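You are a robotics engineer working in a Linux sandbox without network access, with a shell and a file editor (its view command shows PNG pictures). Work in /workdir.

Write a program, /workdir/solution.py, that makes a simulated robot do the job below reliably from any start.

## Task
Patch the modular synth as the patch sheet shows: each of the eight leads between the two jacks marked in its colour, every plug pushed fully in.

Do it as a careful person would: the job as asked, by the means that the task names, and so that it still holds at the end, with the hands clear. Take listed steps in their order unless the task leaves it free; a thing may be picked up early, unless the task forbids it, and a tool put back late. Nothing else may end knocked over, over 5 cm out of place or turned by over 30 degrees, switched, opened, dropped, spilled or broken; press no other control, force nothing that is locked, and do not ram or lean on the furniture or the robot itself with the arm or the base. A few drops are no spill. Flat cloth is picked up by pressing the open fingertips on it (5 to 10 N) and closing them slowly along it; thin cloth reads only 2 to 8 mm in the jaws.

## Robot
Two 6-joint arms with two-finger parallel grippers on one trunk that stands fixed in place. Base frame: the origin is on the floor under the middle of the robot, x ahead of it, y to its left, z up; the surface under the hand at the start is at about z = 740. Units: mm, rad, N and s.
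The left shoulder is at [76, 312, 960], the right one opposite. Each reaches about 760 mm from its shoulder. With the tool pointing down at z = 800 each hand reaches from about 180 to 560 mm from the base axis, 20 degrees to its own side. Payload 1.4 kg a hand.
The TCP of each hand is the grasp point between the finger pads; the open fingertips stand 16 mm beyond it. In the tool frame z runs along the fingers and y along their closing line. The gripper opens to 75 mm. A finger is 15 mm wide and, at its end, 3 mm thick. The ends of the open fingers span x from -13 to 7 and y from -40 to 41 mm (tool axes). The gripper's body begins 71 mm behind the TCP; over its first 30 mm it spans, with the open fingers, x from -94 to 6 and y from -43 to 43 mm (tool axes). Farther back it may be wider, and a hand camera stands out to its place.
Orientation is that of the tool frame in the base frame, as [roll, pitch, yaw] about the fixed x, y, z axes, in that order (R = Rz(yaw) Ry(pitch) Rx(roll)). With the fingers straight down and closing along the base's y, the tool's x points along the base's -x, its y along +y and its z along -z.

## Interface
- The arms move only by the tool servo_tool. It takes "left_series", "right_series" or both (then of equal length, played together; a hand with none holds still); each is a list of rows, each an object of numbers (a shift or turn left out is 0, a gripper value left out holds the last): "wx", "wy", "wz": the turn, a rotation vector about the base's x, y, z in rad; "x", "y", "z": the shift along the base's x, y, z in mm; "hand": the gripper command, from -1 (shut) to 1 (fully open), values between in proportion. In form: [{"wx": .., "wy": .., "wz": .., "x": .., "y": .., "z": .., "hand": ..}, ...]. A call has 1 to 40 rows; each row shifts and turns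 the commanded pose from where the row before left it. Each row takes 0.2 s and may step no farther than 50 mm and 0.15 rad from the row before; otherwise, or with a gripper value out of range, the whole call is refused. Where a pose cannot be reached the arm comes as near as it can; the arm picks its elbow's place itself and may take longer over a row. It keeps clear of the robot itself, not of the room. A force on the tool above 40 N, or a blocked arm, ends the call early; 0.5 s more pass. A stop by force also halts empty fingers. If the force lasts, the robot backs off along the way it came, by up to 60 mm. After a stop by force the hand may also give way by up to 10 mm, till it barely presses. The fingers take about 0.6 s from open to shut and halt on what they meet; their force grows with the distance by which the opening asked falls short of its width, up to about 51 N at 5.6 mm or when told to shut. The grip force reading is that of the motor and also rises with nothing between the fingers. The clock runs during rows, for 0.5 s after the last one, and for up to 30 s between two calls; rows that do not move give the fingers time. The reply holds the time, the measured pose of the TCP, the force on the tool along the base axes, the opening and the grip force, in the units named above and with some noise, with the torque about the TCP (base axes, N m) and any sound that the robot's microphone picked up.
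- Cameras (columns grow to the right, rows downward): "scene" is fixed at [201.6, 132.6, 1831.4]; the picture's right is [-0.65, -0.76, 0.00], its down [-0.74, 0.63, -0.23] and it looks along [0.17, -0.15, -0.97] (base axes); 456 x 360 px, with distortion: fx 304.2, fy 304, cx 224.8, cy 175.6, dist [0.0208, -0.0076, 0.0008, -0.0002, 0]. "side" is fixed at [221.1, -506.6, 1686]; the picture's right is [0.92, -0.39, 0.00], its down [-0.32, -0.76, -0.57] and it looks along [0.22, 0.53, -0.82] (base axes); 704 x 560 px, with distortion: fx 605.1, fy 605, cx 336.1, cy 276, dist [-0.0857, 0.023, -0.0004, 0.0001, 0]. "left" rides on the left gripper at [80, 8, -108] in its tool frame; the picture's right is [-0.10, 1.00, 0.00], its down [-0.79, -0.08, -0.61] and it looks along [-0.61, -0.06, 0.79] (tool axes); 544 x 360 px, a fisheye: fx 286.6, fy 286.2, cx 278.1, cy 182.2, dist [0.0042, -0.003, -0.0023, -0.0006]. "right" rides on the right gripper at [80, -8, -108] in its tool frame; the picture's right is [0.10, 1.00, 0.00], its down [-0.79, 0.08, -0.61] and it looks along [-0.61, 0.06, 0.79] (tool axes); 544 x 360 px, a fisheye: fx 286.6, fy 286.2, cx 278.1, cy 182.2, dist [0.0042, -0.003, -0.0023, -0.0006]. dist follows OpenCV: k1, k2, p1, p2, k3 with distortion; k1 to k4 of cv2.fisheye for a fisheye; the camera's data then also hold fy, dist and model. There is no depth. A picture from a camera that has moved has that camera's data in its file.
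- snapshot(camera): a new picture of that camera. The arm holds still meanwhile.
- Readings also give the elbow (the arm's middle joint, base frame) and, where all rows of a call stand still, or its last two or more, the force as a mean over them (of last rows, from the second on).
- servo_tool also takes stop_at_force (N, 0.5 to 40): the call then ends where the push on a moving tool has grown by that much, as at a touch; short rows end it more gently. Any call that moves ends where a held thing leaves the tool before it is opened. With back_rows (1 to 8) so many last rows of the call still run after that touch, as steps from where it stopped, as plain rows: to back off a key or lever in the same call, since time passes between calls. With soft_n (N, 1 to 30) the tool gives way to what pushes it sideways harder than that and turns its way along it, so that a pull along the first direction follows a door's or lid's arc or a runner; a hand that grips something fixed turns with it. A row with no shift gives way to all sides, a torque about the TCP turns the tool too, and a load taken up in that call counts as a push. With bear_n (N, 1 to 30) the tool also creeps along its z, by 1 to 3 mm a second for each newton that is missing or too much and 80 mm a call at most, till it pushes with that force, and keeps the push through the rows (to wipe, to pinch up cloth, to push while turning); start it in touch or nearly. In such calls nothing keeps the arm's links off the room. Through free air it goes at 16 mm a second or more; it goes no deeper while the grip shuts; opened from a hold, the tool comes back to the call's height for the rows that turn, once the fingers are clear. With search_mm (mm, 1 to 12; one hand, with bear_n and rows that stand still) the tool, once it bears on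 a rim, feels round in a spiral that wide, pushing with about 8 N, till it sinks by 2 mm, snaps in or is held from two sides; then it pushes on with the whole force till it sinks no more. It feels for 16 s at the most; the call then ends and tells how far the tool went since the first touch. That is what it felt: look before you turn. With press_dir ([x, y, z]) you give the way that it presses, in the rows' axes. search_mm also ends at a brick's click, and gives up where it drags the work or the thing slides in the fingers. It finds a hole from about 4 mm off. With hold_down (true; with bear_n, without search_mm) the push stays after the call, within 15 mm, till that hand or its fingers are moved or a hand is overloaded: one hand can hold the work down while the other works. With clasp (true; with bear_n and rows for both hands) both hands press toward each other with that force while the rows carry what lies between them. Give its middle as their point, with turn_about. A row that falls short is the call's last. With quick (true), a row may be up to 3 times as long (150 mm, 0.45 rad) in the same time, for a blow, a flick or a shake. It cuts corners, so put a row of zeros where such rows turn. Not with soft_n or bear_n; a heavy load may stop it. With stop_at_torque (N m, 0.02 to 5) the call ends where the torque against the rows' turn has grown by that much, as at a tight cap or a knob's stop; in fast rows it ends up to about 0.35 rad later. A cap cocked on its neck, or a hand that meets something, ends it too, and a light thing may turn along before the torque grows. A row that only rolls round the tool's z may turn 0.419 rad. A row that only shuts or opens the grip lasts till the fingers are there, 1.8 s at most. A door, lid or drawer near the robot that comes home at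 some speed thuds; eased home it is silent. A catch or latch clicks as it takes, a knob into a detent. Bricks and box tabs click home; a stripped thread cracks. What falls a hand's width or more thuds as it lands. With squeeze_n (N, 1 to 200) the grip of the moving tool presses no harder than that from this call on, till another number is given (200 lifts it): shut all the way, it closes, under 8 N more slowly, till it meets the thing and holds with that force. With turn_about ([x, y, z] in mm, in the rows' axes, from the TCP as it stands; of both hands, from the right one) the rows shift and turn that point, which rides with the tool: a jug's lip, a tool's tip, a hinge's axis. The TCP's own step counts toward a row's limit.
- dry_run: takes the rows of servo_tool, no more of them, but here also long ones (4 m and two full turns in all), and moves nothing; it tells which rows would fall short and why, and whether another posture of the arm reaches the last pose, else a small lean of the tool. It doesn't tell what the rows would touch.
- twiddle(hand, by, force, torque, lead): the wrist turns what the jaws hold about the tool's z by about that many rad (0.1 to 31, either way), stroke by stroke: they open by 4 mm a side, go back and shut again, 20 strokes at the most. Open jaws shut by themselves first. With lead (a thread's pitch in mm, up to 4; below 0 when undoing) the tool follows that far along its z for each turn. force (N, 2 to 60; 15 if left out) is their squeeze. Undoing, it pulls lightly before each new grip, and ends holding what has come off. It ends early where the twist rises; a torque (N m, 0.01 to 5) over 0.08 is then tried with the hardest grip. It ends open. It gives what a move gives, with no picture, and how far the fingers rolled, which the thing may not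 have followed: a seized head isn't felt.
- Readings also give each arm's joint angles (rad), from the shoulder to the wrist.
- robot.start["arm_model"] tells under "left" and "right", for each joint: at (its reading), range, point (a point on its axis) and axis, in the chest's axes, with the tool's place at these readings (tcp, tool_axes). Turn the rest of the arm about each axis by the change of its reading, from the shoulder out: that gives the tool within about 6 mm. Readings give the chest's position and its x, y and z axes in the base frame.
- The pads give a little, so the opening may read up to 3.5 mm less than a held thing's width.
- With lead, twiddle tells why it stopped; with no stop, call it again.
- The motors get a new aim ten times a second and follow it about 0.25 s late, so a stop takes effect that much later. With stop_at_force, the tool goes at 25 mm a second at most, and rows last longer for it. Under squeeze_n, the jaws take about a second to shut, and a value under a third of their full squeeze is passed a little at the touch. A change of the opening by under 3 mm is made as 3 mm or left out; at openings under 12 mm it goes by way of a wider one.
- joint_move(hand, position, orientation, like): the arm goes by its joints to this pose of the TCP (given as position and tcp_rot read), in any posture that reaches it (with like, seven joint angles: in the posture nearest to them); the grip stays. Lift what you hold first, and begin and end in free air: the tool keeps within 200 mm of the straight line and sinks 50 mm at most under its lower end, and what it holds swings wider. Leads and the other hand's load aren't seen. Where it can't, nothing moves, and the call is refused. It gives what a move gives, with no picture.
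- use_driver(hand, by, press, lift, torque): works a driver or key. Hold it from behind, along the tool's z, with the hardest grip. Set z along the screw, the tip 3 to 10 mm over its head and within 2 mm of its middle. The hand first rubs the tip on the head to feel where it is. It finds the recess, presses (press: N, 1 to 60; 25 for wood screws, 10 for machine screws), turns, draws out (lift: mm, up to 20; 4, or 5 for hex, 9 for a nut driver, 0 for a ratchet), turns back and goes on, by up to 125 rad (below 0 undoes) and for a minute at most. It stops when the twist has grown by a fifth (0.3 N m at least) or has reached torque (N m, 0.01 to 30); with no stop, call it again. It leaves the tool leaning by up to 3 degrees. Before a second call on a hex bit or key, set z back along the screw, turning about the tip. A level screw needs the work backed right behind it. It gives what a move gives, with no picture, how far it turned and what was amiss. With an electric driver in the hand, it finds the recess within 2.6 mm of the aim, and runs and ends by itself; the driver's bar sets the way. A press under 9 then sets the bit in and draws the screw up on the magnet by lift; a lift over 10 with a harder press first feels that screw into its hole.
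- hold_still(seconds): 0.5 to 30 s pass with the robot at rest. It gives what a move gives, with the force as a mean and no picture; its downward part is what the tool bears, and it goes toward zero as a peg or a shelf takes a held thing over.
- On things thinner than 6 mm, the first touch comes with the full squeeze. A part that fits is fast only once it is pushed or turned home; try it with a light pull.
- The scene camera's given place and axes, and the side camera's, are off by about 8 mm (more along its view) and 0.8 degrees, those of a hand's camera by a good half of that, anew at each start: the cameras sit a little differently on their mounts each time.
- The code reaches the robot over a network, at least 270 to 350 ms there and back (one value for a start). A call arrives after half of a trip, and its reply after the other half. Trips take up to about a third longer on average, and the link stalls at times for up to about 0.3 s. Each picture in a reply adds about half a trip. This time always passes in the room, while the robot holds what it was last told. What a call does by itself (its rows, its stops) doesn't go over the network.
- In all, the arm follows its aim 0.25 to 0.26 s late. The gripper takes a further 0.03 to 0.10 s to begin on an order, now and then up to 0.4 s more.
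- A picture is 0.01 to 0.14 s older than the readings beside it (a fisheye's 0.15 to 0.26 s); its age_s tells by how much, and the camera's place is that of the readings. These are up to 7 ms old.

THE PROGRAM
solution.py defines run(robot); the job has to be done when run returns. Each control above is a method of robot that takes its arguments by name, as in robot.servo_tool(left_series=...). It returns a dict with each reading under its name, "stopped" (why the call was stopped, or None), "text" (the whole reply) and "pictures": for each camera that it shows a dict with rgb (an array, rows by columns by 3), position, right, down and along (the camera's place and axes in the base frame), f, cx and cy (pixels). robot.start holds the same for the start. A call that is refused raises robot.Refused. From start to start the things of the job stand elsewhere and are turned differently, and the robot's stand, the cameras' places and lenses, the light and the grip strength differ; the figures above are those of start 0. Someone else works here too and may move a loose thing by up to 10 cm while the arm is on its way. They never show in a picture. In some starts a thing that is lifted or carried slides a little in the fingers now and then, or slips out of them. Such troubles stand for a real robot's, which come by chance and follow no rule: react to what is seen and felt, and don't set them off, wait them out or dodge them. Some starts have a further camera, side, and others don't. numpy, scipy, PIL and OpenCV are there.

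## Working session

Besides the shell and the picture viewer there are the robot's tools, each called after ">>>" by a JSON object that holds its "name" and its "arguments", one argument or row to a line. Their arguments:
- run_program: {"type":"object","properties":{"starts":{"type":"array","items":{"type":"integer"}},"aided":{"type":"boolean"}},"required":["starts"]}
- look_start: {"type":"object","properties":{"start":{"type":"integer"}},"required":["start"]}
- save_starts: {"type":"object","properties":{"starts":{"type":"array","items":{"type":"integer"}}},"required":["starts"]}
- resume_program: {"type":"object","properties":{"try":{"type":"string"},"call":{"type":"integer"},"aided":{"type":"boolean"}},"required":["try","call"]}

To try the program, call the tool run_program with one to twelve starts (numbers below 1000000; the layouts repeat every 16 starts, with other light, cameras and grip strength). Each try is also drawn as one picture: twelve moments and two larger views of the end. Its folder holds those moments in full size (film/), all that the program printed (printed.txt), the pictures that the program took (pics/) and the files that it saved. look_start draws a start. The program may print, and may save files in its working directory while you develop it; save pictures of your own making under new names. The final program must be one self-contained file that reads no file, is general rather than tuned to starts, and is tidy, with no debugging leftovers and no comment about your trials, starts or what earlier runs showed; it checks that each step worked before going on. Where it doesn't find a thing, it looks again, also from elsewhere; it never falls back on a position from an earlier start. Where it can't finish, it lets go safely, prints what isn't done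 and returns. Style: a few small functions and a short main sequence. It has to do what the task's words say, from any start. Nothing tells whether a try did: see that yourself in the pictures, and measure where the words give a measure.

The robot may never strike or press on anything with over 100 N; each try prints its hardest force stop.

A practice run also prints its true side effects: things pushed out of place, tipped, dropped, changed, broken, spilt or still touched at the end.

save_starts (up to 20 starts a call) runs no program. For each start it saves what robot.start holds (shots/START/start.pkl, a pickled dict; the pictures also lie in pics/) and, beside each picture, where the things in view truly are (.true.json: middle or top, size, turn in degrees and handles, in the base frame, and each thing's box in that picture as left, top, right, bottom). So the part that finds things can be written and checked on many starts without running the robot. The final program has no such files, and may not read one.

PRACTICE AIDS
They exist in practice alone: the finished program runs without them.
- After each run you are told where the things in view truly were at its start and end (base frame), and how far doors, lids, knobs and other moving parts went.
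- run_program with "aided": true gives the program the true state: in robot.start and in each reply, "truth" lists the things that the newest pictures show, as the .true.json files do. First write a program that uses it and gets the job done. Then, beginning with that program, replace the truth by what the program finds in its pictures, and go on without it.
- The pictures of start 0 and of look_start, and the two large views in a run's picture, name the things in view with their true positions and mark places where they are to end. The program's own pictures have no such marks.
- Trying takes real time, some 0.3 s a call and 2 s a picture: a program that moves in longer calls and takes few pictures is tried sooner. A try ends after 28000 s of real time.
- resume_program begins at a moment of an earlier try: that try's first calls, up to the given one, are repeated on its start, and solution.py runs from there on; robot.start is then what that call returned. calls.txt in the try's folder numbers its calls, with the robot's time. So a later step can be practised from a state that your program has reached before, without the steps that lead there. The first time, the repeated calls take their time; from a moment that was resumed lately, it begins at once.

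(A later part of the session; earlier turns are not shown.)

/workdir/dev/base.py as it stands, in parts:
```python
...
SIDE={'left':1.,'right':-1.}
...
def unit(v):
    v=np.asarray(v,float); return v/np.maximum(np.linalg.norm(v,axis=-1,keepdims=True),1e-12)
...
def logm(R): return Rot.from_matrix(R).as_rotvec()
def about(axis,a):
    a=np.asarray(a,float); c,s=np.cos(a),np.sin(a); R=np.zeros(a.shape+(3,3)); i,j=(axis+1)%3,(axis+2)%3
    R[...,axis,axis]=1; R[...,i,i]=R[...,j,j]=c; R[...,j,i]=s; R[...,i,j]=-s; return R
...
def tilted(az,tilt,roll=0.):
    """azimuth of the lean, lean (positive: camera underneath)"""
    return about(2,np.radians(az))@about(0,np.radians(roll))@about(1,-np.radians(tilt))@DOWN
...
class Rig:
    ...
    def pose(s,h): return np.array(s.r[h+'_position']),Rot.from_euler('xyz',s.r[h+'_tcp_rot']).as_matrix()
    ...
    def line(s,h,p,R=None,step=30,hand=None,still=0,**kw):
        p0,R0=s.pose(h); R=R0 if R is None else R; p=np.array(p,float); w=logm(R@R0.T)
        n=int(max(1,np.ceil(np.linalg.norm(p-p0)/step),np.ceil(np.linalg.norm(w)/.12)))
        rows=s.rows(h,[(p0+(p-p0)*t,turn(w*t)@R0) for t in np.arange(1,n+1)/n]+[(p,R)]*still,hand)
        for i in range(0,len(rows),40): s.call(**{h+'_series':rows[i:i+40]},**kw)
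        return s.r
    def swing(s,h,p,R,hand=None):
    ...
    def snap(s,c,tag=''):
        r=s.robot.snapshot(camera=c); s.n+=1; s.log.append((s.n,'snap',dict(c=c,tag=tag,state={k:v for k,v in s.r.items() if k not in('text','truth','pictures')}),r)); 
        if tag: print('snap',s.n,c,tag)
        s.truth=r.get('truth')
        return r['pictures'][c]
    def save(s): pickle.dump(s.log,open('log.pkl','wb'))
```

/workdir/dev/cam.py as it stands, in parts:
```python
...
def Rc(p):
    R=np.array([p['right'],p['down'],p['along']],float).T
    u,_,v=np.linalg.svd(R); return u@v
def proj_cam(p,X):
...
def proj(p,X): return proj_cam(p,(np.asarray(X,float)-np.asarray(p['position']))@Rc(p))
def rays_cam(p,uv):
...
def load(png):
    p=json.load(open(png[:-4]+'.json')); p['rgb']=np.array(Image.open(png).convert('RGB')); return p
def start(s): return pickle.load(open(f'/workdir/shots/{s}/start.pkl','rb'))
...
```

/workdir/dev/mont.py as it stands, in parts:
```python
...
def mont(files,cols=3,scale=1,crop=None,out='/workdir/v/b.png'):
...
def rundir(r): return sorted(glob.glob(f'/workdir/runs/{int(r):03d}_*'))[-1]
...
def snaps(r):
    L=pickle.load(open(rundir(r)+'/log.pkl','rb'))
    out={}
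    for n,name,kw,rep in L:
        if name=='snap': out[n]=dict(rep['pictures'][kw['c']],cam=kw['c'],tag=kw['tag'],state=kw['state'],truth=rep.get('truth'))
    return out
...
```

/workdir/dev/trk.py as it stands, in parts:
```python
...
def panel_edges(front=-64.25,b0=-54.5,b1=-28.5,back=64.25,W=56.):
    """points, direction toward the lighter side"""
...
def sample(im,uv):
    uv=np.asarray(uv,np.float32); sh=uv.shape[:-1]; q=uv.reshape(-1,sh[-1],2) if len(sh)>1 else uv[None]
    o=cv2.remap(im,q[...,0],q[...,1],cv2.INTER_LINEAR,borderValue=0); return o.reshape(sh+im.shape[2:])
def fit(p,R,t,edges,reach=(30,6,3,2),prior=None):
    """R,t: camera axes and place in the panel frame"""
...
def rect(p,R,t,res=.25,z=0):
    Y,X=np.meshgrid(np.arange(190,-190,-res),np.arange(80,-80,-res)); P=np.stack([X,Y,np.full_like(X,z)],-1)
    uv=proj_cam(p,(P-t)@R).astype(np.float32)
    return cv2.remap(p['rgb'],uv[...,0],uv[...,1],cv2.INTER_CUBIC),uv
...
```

```bash
cd /workdir/dev; cat > t2.py <<'EOF'
from trk import *; from mont import *
S=pickle.load(open('S5.pkl','rb'))
acc=0; W=0
for n in (4,6,8,10,16,23,25,27):
    p=S[n]; R,t=p['fit']; im,uv=rect(p,R,t)
    a=np.linalg.norm(np.gradient(uv,axis=0),axis=2)*np.linalg.norm(np.gradient(uv,axis=1),axis=2)
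    w=a**4*((uv[...,0]>2)&(uv[...,0]<541)&(uv[...,1]>2)&(uv[...,1]<165))+1e-18*(n==16)
    acc=acc+im*w[...,None]; W=W+w
im=(acc/W[...,None]).clip(0,255).astype(np.uint8); Image.fromarray(im).save('panel.png')
im=im.copy()
for x in np.arange(-70,71,10): cv2.putText(im,'-'+str(x),(0,int((80-x)*4)+4),0,.35,(255,0,0))
for y in np.arange(-168,169,14): cv2.putText(im,'|'+str(y),(int((190-y)*4)-2,635),0,.35,(255,0,0))
for k in range(12):
    for x in (-44.5,-10.3,33.5): cv2.drawMarker(im,(int((190-(5.5-k)*28)*4),int((80-x)*4)),(255,0,0),0,8)
ims=[]
for n in (29,31,35):
    p=S[n]; R,t=p['fit']; b=p['rgb'].copy()
    for q in proj_cam(p,(panel_edges()[0]-t)@R): cv2.circle(b,tuple(np.round(q).astype(int)),1,(0,255,0),-1)
    ims.append(b[:250,:506])
Image.fromarray(np.vstack([im[:,:1518],np.hstack(ims)])).save('../v/b.png')
EOF
python3 t2.py
```

```text
(no output)
```

View /workdir/v/b.png

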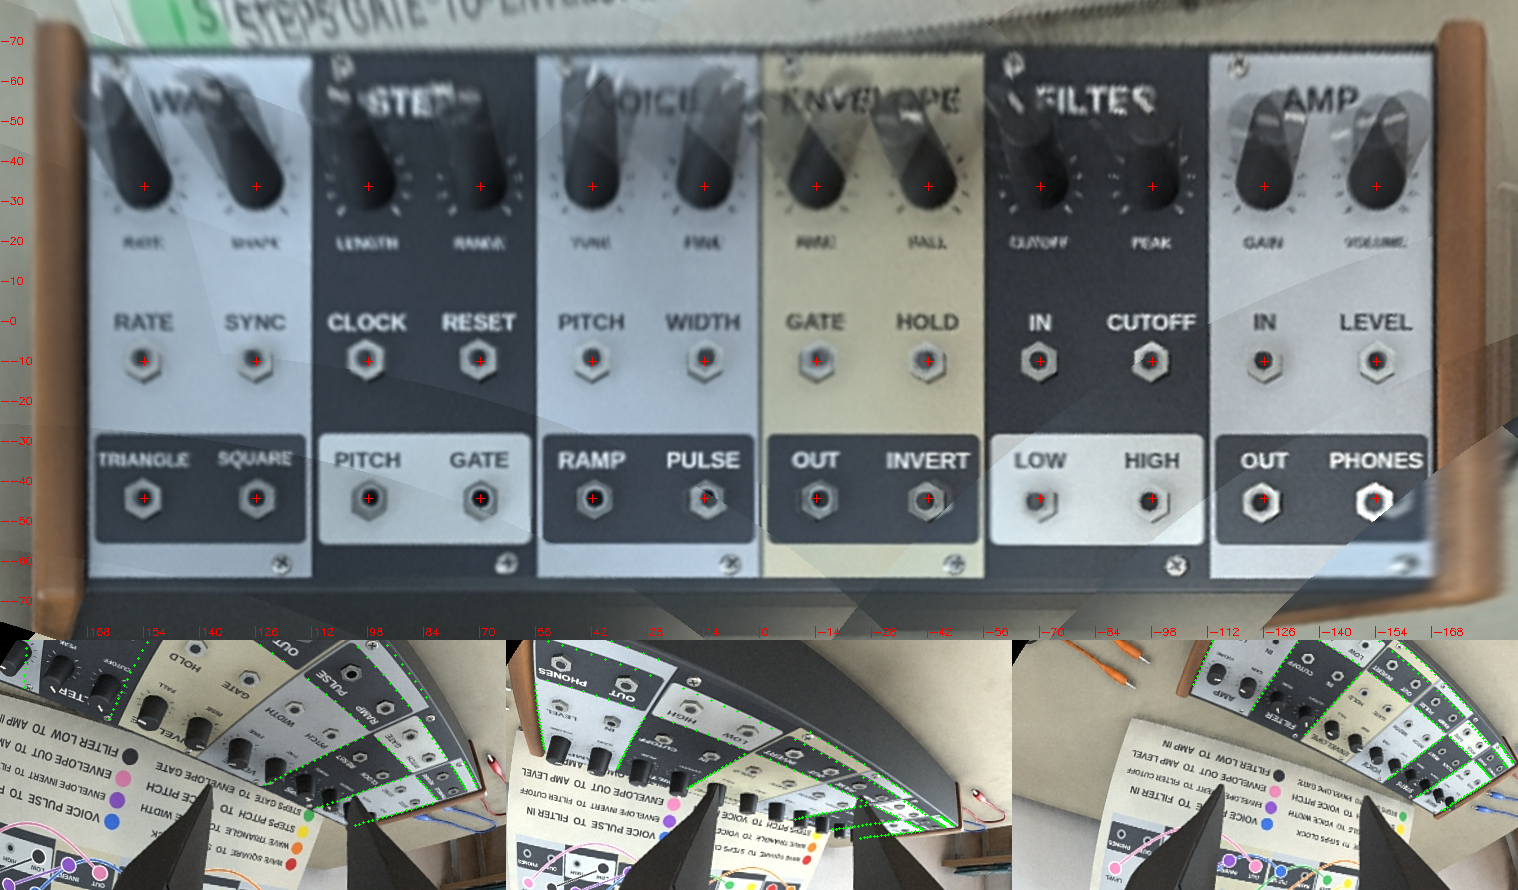

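```bash
cd /workdir/dev; cat > t3.py <<'EOF'
from trk import *; from mont import *
from scipy.optimize import least_squares
S=pickle.load(open('S5.pkl','rb'))
for n in (14,16,33,35,37):
    p=S[n]; h=p['cam']; Rt=Rot.from_euler('xyz',p['state'][h+'_tcp_rot']).as_matrix(); pt=np.array(p['state'][h+'_position'])
    print(n,Rt.T@(p['position']-pt),Rt.T@p['along'],p['age_s'],p['state']['time'],p['state'][h+'_joint angles'],p['state'][h+'_force'])
# edge offsets per class
Rs=about(2,np.radians(-7.5)); ts=np.array([555.,2,788])
par=dict(front=-64.25,b0=-55.6,b1=-28.3)
ns=(2,4,6,8,10,12,14,16,23,25,27,33,35)
for it in range(6):
    E=panel_edges(**par); acc={k:[] for k in par}; side={k:[] for k in range(7)}
    for n in ns:
        p=S[n]; R,t,good,e,H=fit(p,*p['fit'],E,(4,3,2,2)); p['fit']=(R,t)
        X,N=E; u=proj_cam(p,(X-t)@R); T=np.cross(N,[0,0,1.]); d=proj_cam(p,(X+T-t)@R)-u; nn=unit(np.c_[d[:,1],-d[:,0]]); m=np.abs(((proj_cam(p,(X+N-t)@R)-u)*nn).sum(1))
        ok=(np.abs(e)<1.2)&good&(m>.7)
        for k in par:
            for i in np.where(ok&(X[:,0]==par[k])&(N[:,0]!=0))[0]: acc[k].append((e[i]/m[i]*N[i,0],m[i]**2,N[i,0]))
        for k in side:
            for i in np.where(ok&(X[:,1]==(3-k)*56)&(N[:,1]!=0))[0]: side[k].append((e[i]/m[i]*N[i,1],m[i]**2))
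    for k in par:
        a=np.array(acc[k]); d=[np.average(a[a[:,2]==s,0],weights=a[a[:,2]==s,1]) for s in (1,-1) if (a[:,2]==s).any()]
        if it==5: print(k,par[k],np.round(d,2))
        par[k]+=np.mean(d)*1.5
print({k:round(np.average(np.array(v)[:,0],weights=np.array(v)[:,1]),2) for k,v in side.items() if v})
for n in ns:
    p=S[n]; R,t=p['fit']; R0=Rs.T@Rc(p); t0=Rs.T@(p['position']-ts);h=p['cam']
    Rt=Rot.from_euler('xyz',p['state'][h+'_tcp_rot']).as_matrix(); pt=np.array(p['state'][h+'_position'])
    dR=R@R0.T; tcp=Rs@(t+dR@Rs.T@(pt-p['position']))+ts
    print(n,pt,Rs@(t-t0),f'tcp err {tcp-pt} rot in tool {np.degrees(Rt.T@Rs@logm(dR))}')
pickle.dump(S,open('S5b.pkl','wb'))
# jack holes
obs={}
for n in (4,6,8,10,16,23,25,27):
    p=S[n]; R,t=p['fit']; im,uv=rect(p,R,t,.1,0); g=cv2.GaussianBlur(im.astype(np.float32).mean(2),(0,0),3)
    k=np.hypot(*np.mgrid[-40:41,-40:41])/10; k=(k<1.7)/(k<1.7).sum()-((k>2.3)&(k<3.5))/((k>2.3)&(k<3.5)).sum()
    f=cv2.filter2D(g,-1,k.astype(np.float32))
    for c in range(12):
        for x in (-44.5,-10.3):
            y=(5.5-c)*28; i,j=int((80-x)*10),int((190-y)*10); d=np.array([x,y,0])-t
            if np.linalg.norm(d)>170 or not(10<uv[i,j,0]<534 and 10<uv[i,j,1]<160): continue
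            w=f[i-35:i+36,j-35:j+36]; a,b=np.unravel_index(w.argmin(),w.shape)
            obs.setdefault(x,[]).append((80-(i-35+a)/10-x,190-(j-35+b)/10-y,d[0]/-d[2],d[1]/-d[2]))
for x,o in obs.items():
    o=np.array(o); f=lambda v:np.r_[o[:,0]-v[0]-v[2]*o[:,2],o[:,1]-v[1]-v[2]*o[:,3]]
    r=least_squares(f,[0,0,0],loss='cauchy',f_scale=.2); print(x,len(o),r.x,np.median(np.abs(r.fun)))
EOF
python3 t3.py
```

```text
14 [  79.47    6.94 -108.86] [-0.61 -0.06  0.79] 0.197 15.5 [0.614, 0.649, 0.0, 1.782, -0.028, 2.011, 0.428] [0.9, 0.2, -2.6]
16 [  79.75    8.06 -108.21] [-0.61 -0.06  0.79] 0.185 18.2 [0.396, 1.084, 0.0, 0.478, 1.307, 1.587, 0.059] [-4.4, 2.7, -0.9]
33 [  79.4    -6.92 -107.93] [-0.61  0.06  0.79] 0.224 39.9 [0.611, 0.654, 0.0, 1.77, -0.021, 2.012, 0.426] [2.3, 1.6, -1.6]
35 [  78.67   -7.23 -108.99] [-0.61  0.06  0.79] 0.219 42.5 [0.393, 1.108, 0.0, 0.442, 1.335, 1.585, 0.061] [4.7, 1.2, 0.2]
37 [  78.4    -6.38 -108.44] [-0.61  0.06  0.79] 0.213 44.8 [0.475, 0.991, 0.0, 0.625, 0.956, 1.831, 0.382] [-4.0, -2.3, -1.4]
front -64.16961565142334 [0.02]
b0 -55.702045537012474 [-0.15  0.18]
b1 -27.986064442187462 [-0.17  0.2 ]
{0: np.float64(-0.02), 1: np.float64(0.07), 2: np.float64(-0.04), 4: np.float64(0.06), 5: np.float64(-0.25), 6: np.float64(0.06)}
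2 [399.1 200.  900.6] [-2.25  8.46  4.16] tcp err [-2.88 10.22  2.82] rot in tool [-1.19  0.71  0.59]
4 [561.6 150.7 835.3] [-3.69  6.33 -3.33] tcp err [-2.58  8.02 -2.87] rot in tool [-1.54 -0.35  0.67]
6 [558.8  89.9 835. ] [-3.54  5.3  -4.87] tcp err [-2.55  6.44 -4.19] rot in tool [-1.31 -0.44  0.75]
8 [569.9  29.4 835.3] [-3.22  4.61 -5.97] tcp err [-2.41  5.67 -5.58] rot in tool [-1.25 -0.27  0.75]
10 [571.  -20.5 834.9] [-2.82  4.17 -6.62] tcp err [-2.24  5.12 -6.68] rot in tool [-1.17 -0.05  0.79]
12 [519.4  31.4 826.8] [-3.42  6.14 -8.33] tcp err [-2.56  7.3  -7.96] rot in tool [-1.36 -0.24  0.8 ]
14 [509.6  49.8 824.8] [-2.82  4.63 -9.3 ] tcp err [-2.59  5.56 -7.48] rot in tool [-0.9  -0.83  0.54]
16 [540.   99.3 902.7] [-3.52  6.23 -3.08] tcp err [-2.07  8.11 -2.3 ] rot in tool [-1.56 -0.53  0.49]
23 [ 561.  -150.9  836.8] [-3.48  0.99  1.9 ] tcp err [-0.29  0.36  5.42] rot in tool [ 0.71 -1.93  0.25]
25 [559.3 -89.  835.3] [-3.51  1.77  0.52] tcp err [-0.69  1.24  4.24] rot in tool [ 0.56 -1.91  0.3 ]
27 [570.8 -30.8 833.9] [-3.89  2.52 -0.16] tcp err [-1.64  2.32  3.47] rot in tool [ 0.44 -1.78  0.21]
33 [512.2 -49.7 826.2] [-6.34  3.76 -1.57] tcp err [-5.92  2.82  2.89] rot in tool [-0.17 -1.87  0.93]
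35 [ 538.9 -101.3  899.2] [ 1.29  4.3  13.14] tcp err [ 9.02  4.94 23.04] rot in tool [ 0.51 -5.29  0.64]
-44.5 21 [-0.91  0.03  2.01] 0.03793240961786004
-10.3 27 [-0.39  0.02  1.94] 0.10955031870313903
```

```bash
cd /workdir/dev; cat > t4.py <<'EOF'
from trk import *; from mont import *; import cam
S=snaps(5); ims=[]
for n in (43,51):
    p=S[n]; st=p['state']; Rt=Rot.from_euler('xyz',st['left_tcp_rot']).as_matrix(); pt=np.array(st['left_position'])
    A,Z=np.meshgrid(np.arange(-100,60,.2),np.arange(-100,40,.2))
    X=np.stack([A,0*A,Z],-1) if n==43 else np.stack([0*A,A+20,Z],-1)
    uv=cam.proj(p,pt+X@Rt.T).astype(np.float32); im=cv2.remap(p['rgb'],uv[...,0],uv[...,1],cv2.INTER_CUBIC)
    im=(255*(im/255.)**.6).astype(np.uint8)
    for a in range(-100,60,10): cv2.line(im,((a+100)*5,0),((a+100)*5,700),(255,0,0),1) if a%20==0 else 0; cv2.putText(im,str(a+(n==51)*20),((a+100)*5,690),0,.4,(255,0,0))
    for a in range(-100,40,10): cv2.line(im,(0,(a+100)*5),(800,(a+100)*5),(255,0,0),1) if a%20==0 else 0; cv2.putText(im,str(a),(0,(a+100)*5),0,.4,(255,0,0))
    ims.append(im)
mont(ims,2)
EOF
python3 t4.py
```

```text
(no output)
```

View /workdir/v/b.png

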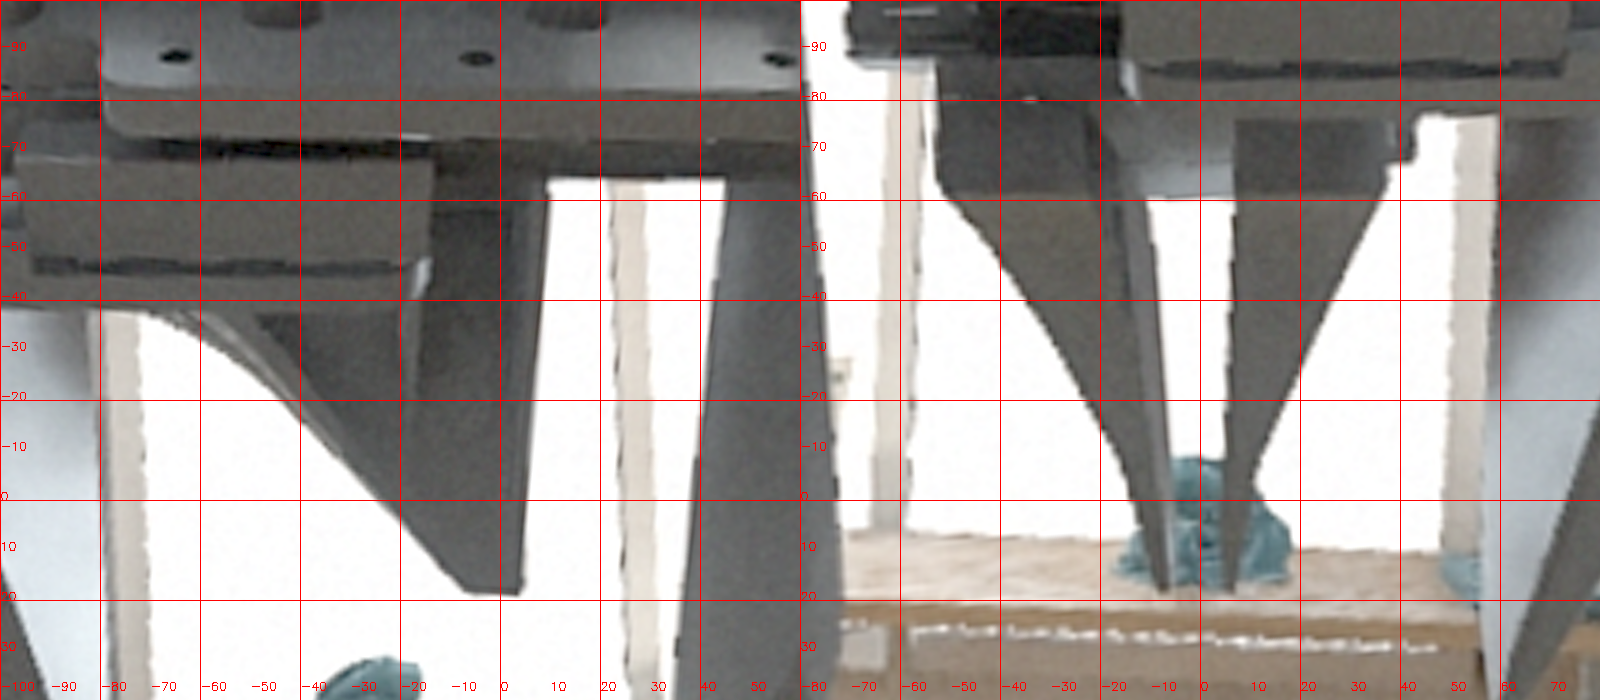

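```bash
cd /workdir/dev; cat > e3.py <<'EOF'
def tr(g,c):
    print('   ',[(t['centre'],t.get('tilt'),t.get('yaw')) for t in g.truth or [] if t['name'].startswith(c) and 'plug' in t['name']])
def st(g,h,tag=''): print(tag,g.n,'t',g.r['time'],g.r[h+'_position'],'F',g.r[h+'_force'],'open',g.r[h+'_opening'],g.r[h+'_grip_force'],round(time.time()-T0,1))
T0=time.time()
def run(robot):
    g=Rig(robot); h='left'
    R=tilted(90,-30); G=np.array([-2,0,12.]); c=np.array([497+2,236-6,745+3])
    g.swing(h,c-R@G+[0,0,110],R,hand=30); g.snap(h); g.snap(h); g.snap(h)
    g.line(h,c-R@G+[0,0,40],R); g.snap(h); st(g,h)
    g.line(h,c-R@G+[0,0,15],R); g.snap(h); st(g,h)
    g.line(h,c-R@G+[0,0,-15],R,step=3,stop_at_force=5); st(g,h,'touch'); g.snap(h); g.snap('side'); tr(g,'red')
    g.line(h,g.pose(h)[0]+[0,0,1],R,hand=0,still=4); st(g,h,'shut'); g.snap(h); tr(g,'red')
    g.line(h,g.pose(h)[0]+[0,0,50],R); st(g,h); g.snap(h); g.snap('side'); tr(g,'red')
    g.swing(h,[420,200,830],tilted(-10,20)); st(g,h); g.snap(h); g.snap('side'); tr(g,'red')
    R=tilted(-8,60); j=np.array([555,2,788])+about(2,np.radians(-7.5))@[-45.4,126,0]+[3,-7,7]
    g.swing(h,j+[-60,0,70]-R@G,R); st(g,h); g.snap(h); g.snap('side'); tr(g,'red')
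    g.swing('right',[470,-40,880],tilted(60,20))
    g.snap('right')
    g.line(h,j+[0,0,48]-R@G,R); st(g,h); g.snap(h); g.snap('side'); g.snap('right'); tr(g,'red')
    g.save()
EOF
cat base.py e3.py > ../solution.py
```

```text
(no output)
```

>>> {"name": "run_program", "arguments": {
  "starts": [0],
  "aided": true
}}

```text
start 0: the program ran to its end; ended at 33 s after 28 calls; force stops 0; side effects: patch red a is still touched; picture: runs/006_start0/film.png
truly, at the start (base frame, mm): red synth lead middle [517.0, 327.0, 742.0]; red patch plug middle [497.0, 227.0, 745.0], turned -174.0 degrees; red patch plug middle [537.0, 226.0, 745.0], turned -9.0 degrees; orange synth lead middle [568.0, -351.0, 743.0]; orange patch plug middle [593.0, -254.0, 745.0], turned 154.0 degrees; orange patch plug middle [628.0, -268.0, 745.0], turned 154.0 degrees; yellow synth lead middle [360.0, -310.0, 743.0]; yellow patch plug middle [340.0, -208.0, 745.0], turned -125.0 degrees; yellow patch plug middle [378.0, -211.0, 745.0], turned -178.0 degrees; green synth lead middle [374.0, 250.0, 744.0]; green patch plug middle [379.0, 148.0, 745.0], turned -155.0 degrees; green patch plug middle [417.0, 160.0, 745.0], turned 19.0 degrees; blue synth lead middle [582.0, 378.0, 742.0]; blue patch plug middle [587.0, 276.0, 745.0], turned 2.0 degrees; blue patch plug middle [626.0, 286.0, 745.0], turned -5.0 degrees; purple synth lead middle [349.0, -211.0, 742.0]
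truly, at the end (base frame, mm): red synth lead middle [593.0, 147.0, 867.0]; red patch plug middle [528.0, 126.0, 846.0], turned 174.0 degrees; red patch plug middle [549.0, 185.0, 761.0], turned -143.0 degrees; orange synth lead middle [568.0, -351.0, 743.0]; orange patch plug middle [593.0, -254.0, 745.0], turned 154.0 degrees; orange patch plug middle [628.0, -268.0, 745.0], turned 154.0 degrees; yellow synth lead middle [360.0, -310.0, 743.0]; yellow patch plug middle [340.0, -208.0, 745.0], turned -125.0 degrees; yellow patch plug middle [378.0, -211.0, 745.0], turned -178.0 degrees; green synth lead middle [374.0, 250.0, 744.0]; green patch plug middle [379.0, 148.0, 745.0], turned -155.0 degrees; green patch plug middle [417.0, 160.0, 745.0], turned 19.0 degrees; blue synth lead middle [582.0, 378.0, 742.0]; blue patch plug middle [587.0, 276.0, 745.0], turned 2.0 degrees; blue patch plug middle [626.0, 286.0, 745.0], turned -5.0 degrees; purple synth lead middle [349.0, -211.0, 742.0]
 6 t 6.6 [499.6, 234.3, 800.3] F [-1.9, -0.3, 0.3] open 30.6 0.1 4.6
 8 t 8.2 [498.5, 234.8, 774.9] F [-2.2, -1.0, 0.9] open 30.6 0.0 5.7
  stopped: stopped in row 7 (left hand): the force on the tool changed by as much as was asked; the commanded pose now lies on the row's line, as far along as the tool got
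touch 9 t 11.0 [497.9, 233.5, 760.7] F [-1.9, -0.2, 0.8] open 30.6 0.0 6.8
    [([497.0, 227.0, 745.0], 90, -174.0), ([537.0, 226.0, 745.0], 90, -9.0)]
shut 12 t 13.9 [499.3, 233.6, 761.5] F [2.2, 0.9, 0.4] open 8.3 51.2 10.0
    [([498.0, 227.0, 745.0], 90, -177.0), ([537.0, 226.0, 745.0], 90, 0.0)]
 14 t 15.7 [499.1, 233.1, 810.4] F [0.7, 0.0, -2.3] open 8.3 50.9 12.5
    [([498.0, 226.0, 793.0], 90, -151.0), ([538.0, 226.0, 745.0], 90, 0.0)]
 17 t 21.1 [418.2, 200.2, 829.8] F [2.4, -1.2, -1.0] open 8.3 50.6 22.3
    [([424.0, 200.0, 818.0], 41, 172.0), ([548.0, 191.0, 758.0], 42, -57.0)]
 20 t 24.2 [458.2, 127.9, 867.0] F [2.2, -1.6, -0.4] open 8.3 50.6 29.4
    [([469.0, 125.0, 863.0], 2, 172.0), ([553.0, 185.0, 761.0], 22, -104.0)]
 25 t 31.7 [517.8, 128.6, 849.2] F [-2.3, 1.1, 0.4] open 8.3 51.1 42.4
    [([528.0, 126.0, 846.0], 2, 174.0), ([549.0, 185.0, 761.0], 28, -141.0)]
```

```bash
cd /workdir/dev; python3 - <<'EOF'
from mont import *
S=snaps(6); print({n:S[n]['cam'] for n in S})
import cv2
a=[S[n]['rgb'] for n in (10,13,18,24,26,28)]
b=[cv2.resize(S[n]['rgb'][100:320,220:552],(544,360),interpolation=cv2.INTER_CUBIC) for n in (11,19,27)]
mont(a+b)
EOF
```

```text
{2: 'left', 3: 'left', 4: 'left', 6: 'left', 8: 'left', 10: 'left', 11: 'side', 13: 'left', 15: 'left', 16: 'side', 18: 'left', 19: 'side', 21: 'left', 22: 'side', 24: 'right', 26: 'left', 27: 'side', 28: 'right'}
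```

View /workdir/v/b.png

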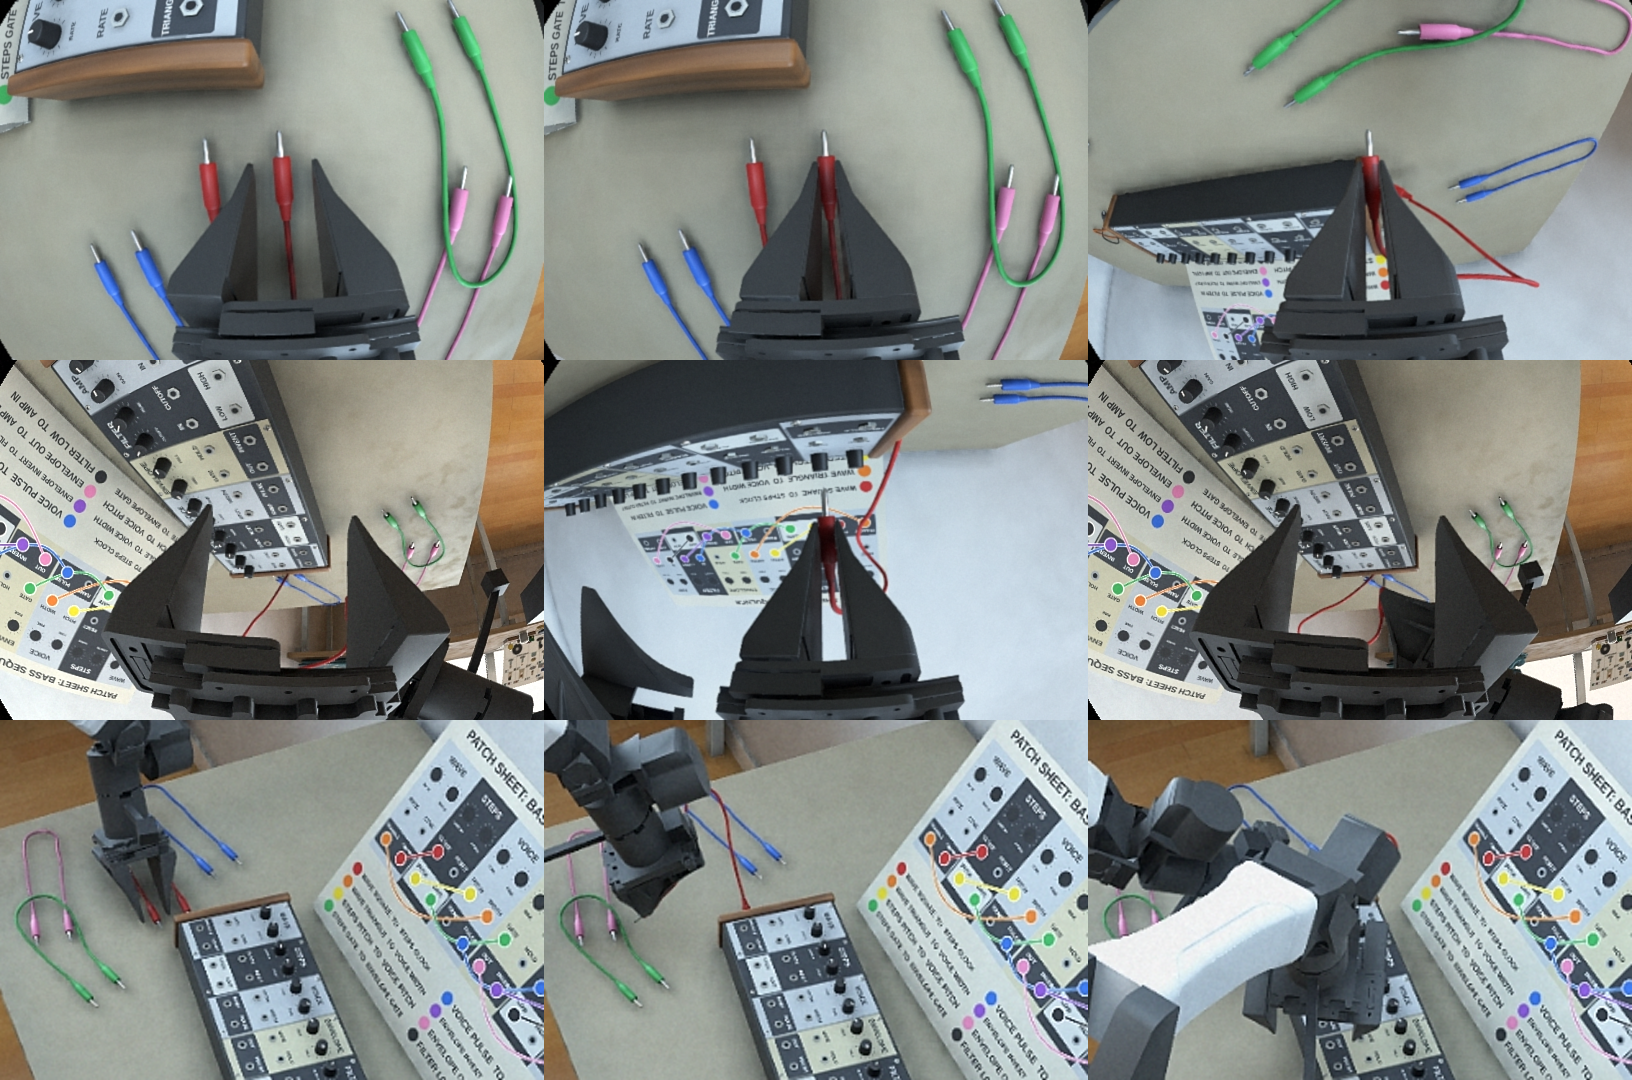

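```bash
cd /workdir/dev; python3 - <<'EOF'
from mont import *
S=snaps(6)
import cv2,numpy as np
z=lambda im,k:cv2.resize(im,None,fx=k,fy=k,interpolation=cv2.INTER_CUBIC)
a=np.hstack([z(S[10]['rgb'][115:245,190:330],4),z(S[26]['rgb'][80:210,210:350],4)])
d=rundir(6); fs=sorted(glob.glob(d+'/film/*.png')); print([os.path.basename(f) for f in fs],Image.open(fs[0]).size)
b=np.hstack([cv2.resize(np.array(Image.open(f).convert('RGB'))[90:270,60:270],(560,480),interpolation=cv2.INTER_CUBIC) for f in (fs[7],fs[-1])])
Image.fromarray(np.vstack([a,b])).save('../v/b.png')
print([t for t in S[28]['truth'] if 'red' in t['name']])
print([t for t in S[18]['truth'] if 'red' in t['name']])
EOF
```

```text
['00_0s.png', '01_0s.png', '02_7s.png', '03_7s.png', '04_12s.png', '05_12s.png', '06_21s.png', '07_21s.png', '08_30s.png', '09_30s.png', '10_33s.png', '11_33s.png'] (640, 400)
[{'name': 'red synth lead', 'centre': [593.0, 147.0, 867.0], 'corners': [[529.0, 125.0, 870.0], [647.0, 138.0, 876.0], [645.0, 153.0, 894.0], [557.0, 177.0, 782.0]], 'top_z': 904.0}, {'name': 'red patch plug', 'centre': [528.0, 126.0, 846.0], 'size': [10.0, 10.0, 46.0], 'yaw': 174.0, 'tilt': 2, 'foot_top_z': [823.0, 869.0]}, {'name': 'red patch plug', 'centre': [549.0, 185.0, 761.0], 'size': [10.0, 10.0, 46.0], 'yaw': -141.0, 'tilt': 28, 'foot_top_z': [738.0, 784.0]}]
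[{'name': 'red synth lead', 'centre': [514.0, 250.0, 846.0], 'corners': [[439.0, 196.0, 836.0], [548.0, 210.0, 773.0], [541.0, 296.0, 870.0], [504.0, 288.0, 877.0]], 'top_z': 880.0}, {'name': 'red patch plug', 'centre': [424.0, 200.0, 818.0], 'size': [10.0, 10.0, 46.0], 'yaw': 172.0, 'tilt': 41, 'foot_top_z': [797.0, 838.0]}, {'name': 'red patch plug', 'centre': [548.0, 192.0, 756.0], 'size': [10.0, 10.0, 46.0], 'yaw': -53.0, 'tilt': 47, 'foot_top_z': [736.0, 777.0]}]
```

View /workdir/v/b.png

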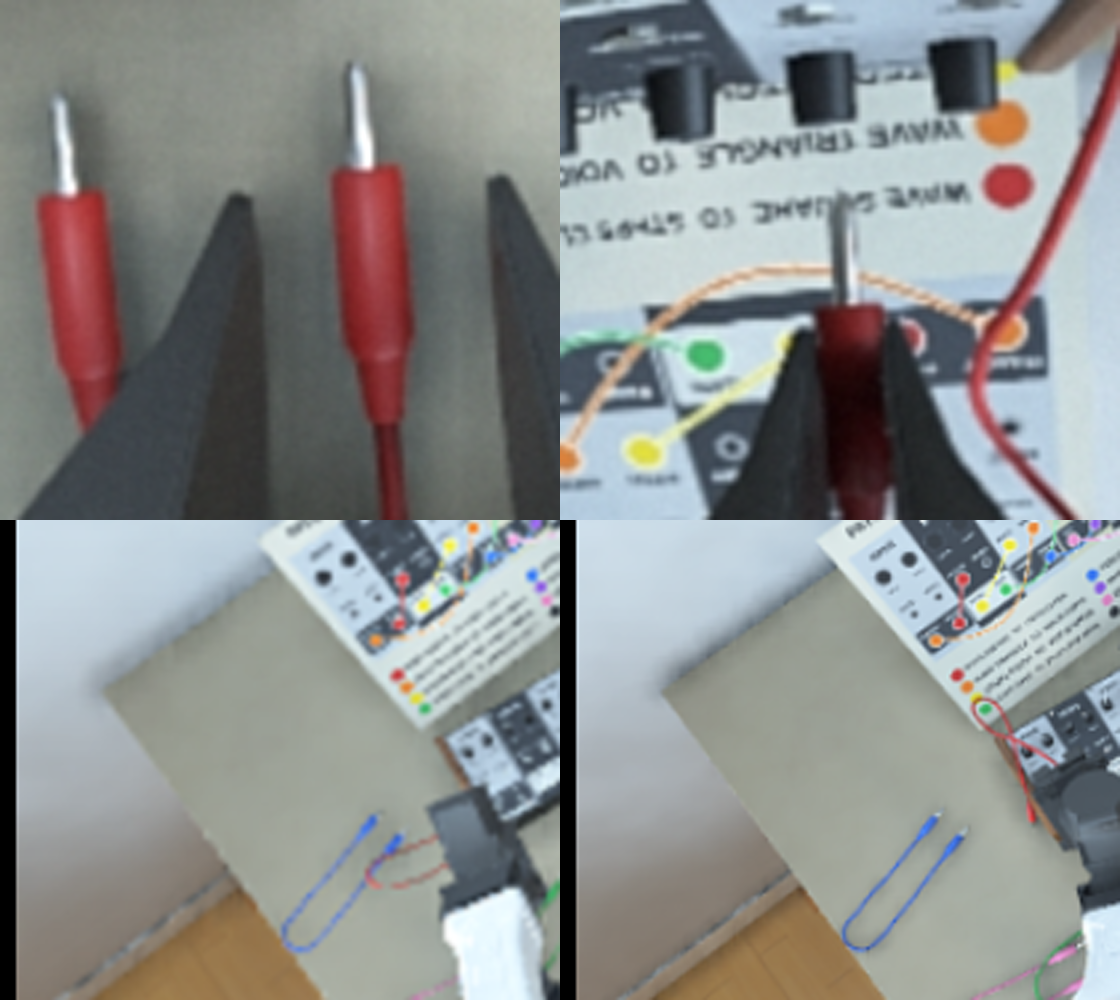

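```bash
cd /workdir/dev; cat > t5.py <<'EOF'
from trk import *; from mont import *; import cam
# hand pictures drawn on the plane x=7 of the tool, nominal mount
def mount(h):
    d=cam.start(0); p=d['pictures'][h]; R=Rot.from_euler('xyz',d[h+'_tcp_rot']).as_matrix()
    return R.T@Rc(p),R.T@(p['position']-d[h+'_position'])
for h in SIDE:
    M=[];T=[]
    for s in range(16):
        d=cam.start(s); p=d['pictures'][h]; R=Rot.from_euler('xyz',d[h+'_tcp_rot']).as_matrix(); M.append(R.T@Rc(p)); T.append(R.T@(p['position']-d[h+'_position']))
    print(h,np.mean(M,0).round(4).tolist(),np.mean(T,0).round(2),np.std(T,0),np.std(M,0).max(),{(d['pictures'][h]['f'],d['pictures'][h]['cx']) for d in map(cam.start,range(16))})
S=snaps(5); ims=[]
for p,h in ((S[16],'left'),(S[35],'right')):
    R,t=mount(h); Y,Z=np.meshgrid(np.arange(-80,80,.2),np.arange(30,-75,-.2))
    uv=proj_cam(p,(np.stack([0*Y+7,Y,Z],-1)-t)@R).astype(np.float32); im=cv2.remap(p['rgb'],uv[...,0],uv[...,1],cv2.INTER_CUBIC); im=(255*(im/255.)**.6).astype(np.uint8)
    for a in range(-80,80,10): cv2.line(im,((a+80)*5,0),((a+80)*5,600),(255,0,0),1); cv2.putText(im,str(a),((a+80)*5,520),0,.4,(255,0,0))
    for a in range(30,-75,-10): cv2.line(im,(0,(30-a)*5),(800,(30-a)*5),(255,0,0),1); cv2.putText(im,str(a),(0,(30-a)*5),0,.4,(255,0,0))
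    ims.append(im)
mont(ims,2)
EOF
python3 t5.py
```

```text
left [[-0.0978, -0.787, -0.6091], [0.9952, -0.0774, -0.0597], [-0.0001, -0.612, 0.7908]] [  79.92    7.83 -108.14] [0.21 0.16 0.18] 0.0009743554715340146 {(286.6, 278.1)}
right [[0.0974, -0.7869, -0.6093], [0.9952, 0.0771, 0.0596], [0.0001, -0.6122, 0.7907]] [  79.91   -7.55 -108.04] [0.77 0.78 0.12] 0.0011053358107753466 {(286.6, 278.1)}
```

View /workdir/v/b.png

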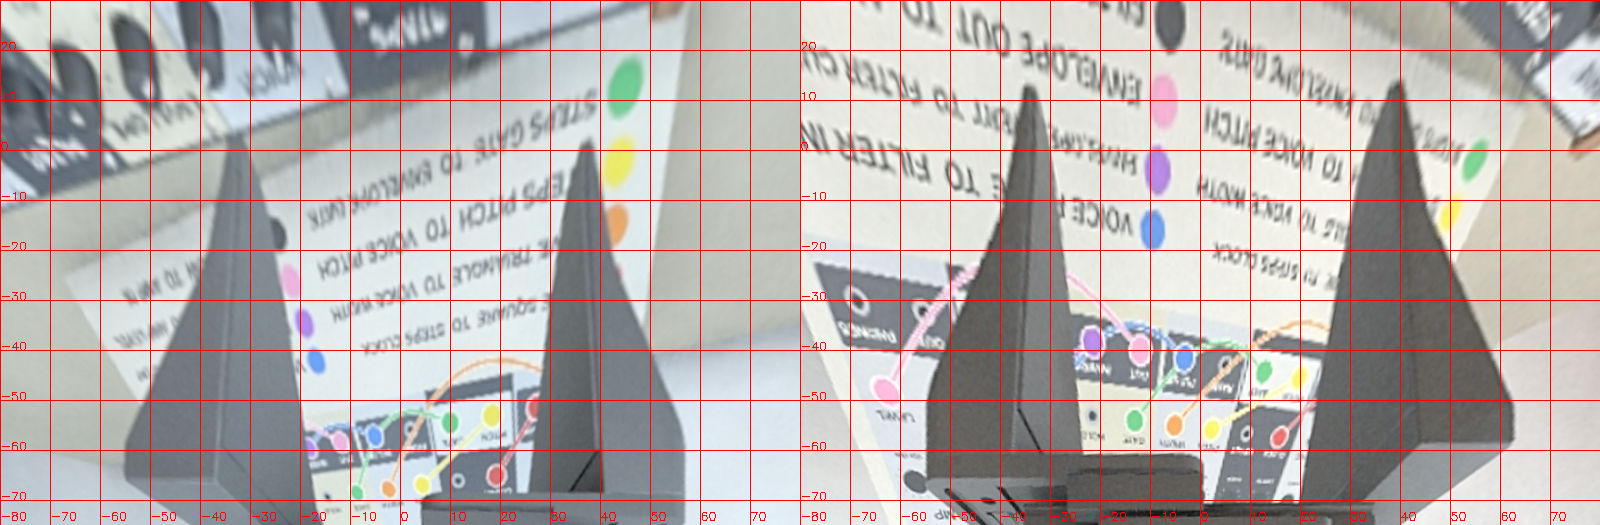

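```bash
cd /workdir/dev; cat > t6.py <<'EOF'
from trk import *; from mont import *; import cam
MR={h:Rot.from_matrix(np.array([[-0.0976*s,-0.787,-0.6092],[0.9952,-0.0772*s,-0.0597*s],[0,-0.612,0.7908]])).as_matrix() for h,s in SIDE.items()}
res=[]; ims=[]
for s in range(16):
    d=cam.start(s)
    for h in SIDE:
        p=d['pictures'][h]; g=cv2.resize(p['rgb'].max(2),None,fx=4,fy=4,interpolation=cv2.INTER_CUBIC); tips=[]
        for u0 in (207,358):
            w=g[120*4:200*4,(u0-30)*4:(u0+30)*4].astype(float); bg=np.median(w[:60]); fg=np.percentile(w[-60:],15)
            m=(w<(bg+fg)/2).astype(np.uint8); n,l,st,_=cv2.connectedComponentsWithStats(m); k=1+st[1:,4].argmax()
            top=st[k,1]; r=np.where(l[top+8]==k)[0]
            if top>20 and len(r)<45 and len(r)>8: tips.append(((r.mean()+.5)/4-.5+u0-30,(top+.5)/4-.5+120))
        if len(tips)==2:
            a,b=rays_cam(p,np.array(tips))@MR[h].T
            A=np.c_[b,-a]; k=np.linalg.lstsq(A,[0,78,0],rcond=None)[0]; mid=(k[0]*b+k[1]*a)/2+[80,8*SIDE[h],-108]
            res.append(mid); print(s,h,np.round(tips,1).ravel(),mid,(A@k-[0,78,0]).round(1))
print(np.median(res,0),np.mean(res,0),np.std(res,0))
EOF
python3 t6.py
```

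```text
0 left [208.  165.6 356.8 155.6] [-0.35  1.9  14.48] [-0.9 -0.  -0.6]
0 right [208.2 143.6 354.4 155.1] [ 3.62  1.82 19.89] [ 0.4 -0.   0.2]
1 left [206.1 157.6 355.8 144.6] [ 4.4   1.57 16.33] [ 0.3 -0.   0.2]
1 right [205.5 149.9 330.4 148.6] [-10.78  -5.22  42.61] [ 6.  -0.6  3.7]
2 left [206.  159.6 355.9 148.4] [ 3.23  1.45 15.4 ] [-0.5 -0.  -0.3]
2 right [204.4 146.9 350.1 158.9] [ 1.61 -0.24 19.27] [ 0. -0.  0.]
3 right [198.8 137.6 342.5 149.9] [ 4.21 -4.27 23.87] [-0.2 -0.  -0.1]
4 left [196.4 155.9 357.6 142.6] [11.12  0.08  7.43] [-0.1 -0.  -0.1]
4 right [186.2 139.1 337.5 151.4] [ 7.15 -9.07 16.57] [-0.1 -0.  -0.1]
5 left [194.5 158.4 361.6 144.9] [12.72  0.75  2.59] [-0.2 -0.  -0.1]
5 right [202.1 144.4 352.6 157.1] [ 5.14 -0.49 15.67] [-0.1 -0.  -0.1]
6 left [190.6 164.6 355.9 151.4] [ 9.74 -1.95  2.08] [-0.2 -0.  -0.1]
6 right [201.2 141.4 354.  155.1] [ 7.42 -0.57 14.4 ] [-0.4 -0.  -0.2]
8 left [200.6 155.6 359.9 142.9] [9.99 1.65 9.04] [-0.2 -0.  -0.1]
8 right [199.8 138.4 348.9 149.1] [ 7.21 -2.4  19.04] [ 0.8 -0.   0.4]
9 left [195.8 153.4 348.1 139.9] [ 8.36 -2.89 14.99] [ 0.2 -0.   0.1]
9 right [188.4 135.4 355.9 147.1] [16.54 -4.12  5.14] [ 0.9 -0.   0.5]
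10 left [194.9 163.4 348.6 148.9] [ 5.13 -3.3  11.07] [ 0.7 -0.   0.4]
10 right [202.1 143.6 352.  156.6] [ 5.08 -0.66 16.37] [-0.2 -0.  -0.1]
11 right [196.8 139.9 348.8 151.6] [ 7.75 -3.24 15.95] [ 0.4 -0.   0.2]
12 left [196.3 154.1 353.4 141.6] [ 9.88 -1.17 10.97] [-0.4 -0.  -0.2]
12 right [206.  135.1 358.8 148.9] [10.39  1.67 16.01] [-0.2 -0.  -0.1]
13 left [198.1 155.6 346.9 142.9] [ 5.31 -2.95 17.42] [ 0. -0.  0.]
13 right [194.5 135.9 341.  148.6] [ 6.26 -5.99 21.69] [-0.4 -0.  -0.2]
14 left [193.5 143.1 351.5 128.4] [15.55 -1.79 13.27] [ 0.4 -0.   0.2]
14 right [199.1 143.9 361.9 155.9] [11.59  0.53  6.19] [ 0.7 -0.   0.4]
15 left [204.9 149.1 358.2 138.4] [ 9.35  2.37 15.38] [-0.9 -0.  -0.5]
15 right [199.5 128.1 365.  143.1] [18.62  0.68  7.62] [-0.2 -0.  -0.1]
[ 7.31 -0.61 15.39] [ 7.37 -1.28 14.67] [5.56 2.75 7.64]
```

```bash
cd /workdir/dev; cat > t7.py <<'EOF'
from trk import *; from mont import *; import cam
MR={h:Rot.from_matrix(np.array([[-0.0976*s,-0.787,-0.6092],[0.9952,-0.0772*s,-0.0597*s],[0,-0.612,0.7908]])).as_matrix() for h,s in SIDE.items()}
L={(1,'left'):(4.4,1.57,16.33),(2,'right'):(1.61,-.24,19.27),(4,'right'):(7.15,-9.07,16.57),(5,'left'):(12.72,.75,2.59),(5,'right'):(5.14,-.49,15.67),(10,'left'):(5.13,-3.3,11.07),(10,'right'):(5.08,-.66,16.37),(13,'right'):(6.26,-5.99,21.69),(15,'right'):(18.62,.68,7.62),(14,'left'):(15.55,-1.79,13.27),(12,'left'):(9.88,-1.17,10.97),(9,'right'):(16.54,-4.12,5.14)}
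zs=np.array([14,10,5,0,-5,-10,-20,-30,-40,-50]); O=[];I=[]
for (s,h),m in L.items():
    p=cam.start(s)['pictures'][h]; t=np.array([80,8*SIDE[h],-108])+np.array([7,0,16])-m; g=np.log(p['rgb'].mean(2).astype(np.float32)+20)
    for sg in (1,-1):
        ys=np.arange(36,72,.1); X=np.stack(np.broadcast_arrays(7.,sg*ys[None],zs[:,None]),-1)
        v=cv2.GaussianBlur(sample(g,proj_cam(p,(X-t)@MR[h])),(31,1),4); O.append(ys[np.diff(v,axis=1).argmax(1)])
        xs=np.arange(7,-90,-.2); X=np.stack(np.broadcast_arrays(xs[None],sg*37.5,zs[:,None]),-1)
        v=cv2.GaussianBlur(sample(g,proj_cam(p,(X-t)@MR[h])),(31,1),6); I.append(xs[np.diff(v,axis=1).argmax(1)])
print(zs); print(np.median(O,0),np.percentile(O,75,0)-np.percentile(O,25,0)); print(np.median(I,0),np.percentile(I,75,0)-np.percentile(I,25,0))
EOF
python3 t7.py
```

```text
[ 14  10   5   0  -5 -10 -20 -30 -40 -50]
[40.1  40.8  41.7  42.4  43.45 44.4  48.2  52.45 56.95 60.6 ] [0.23 0.33 0.33 0.4  0.5  0.53 0.55 0.9  4.1  5.  ]
[ -7.5 -11.1 -15.1 -18.9 -21.7 -24.8 -30.7 -36.9 -46.6 -61.2] [ 5.65  3.4   1.6   1.9   1.95  1.05  1.85  2.85 27.3  15.4 ]
```

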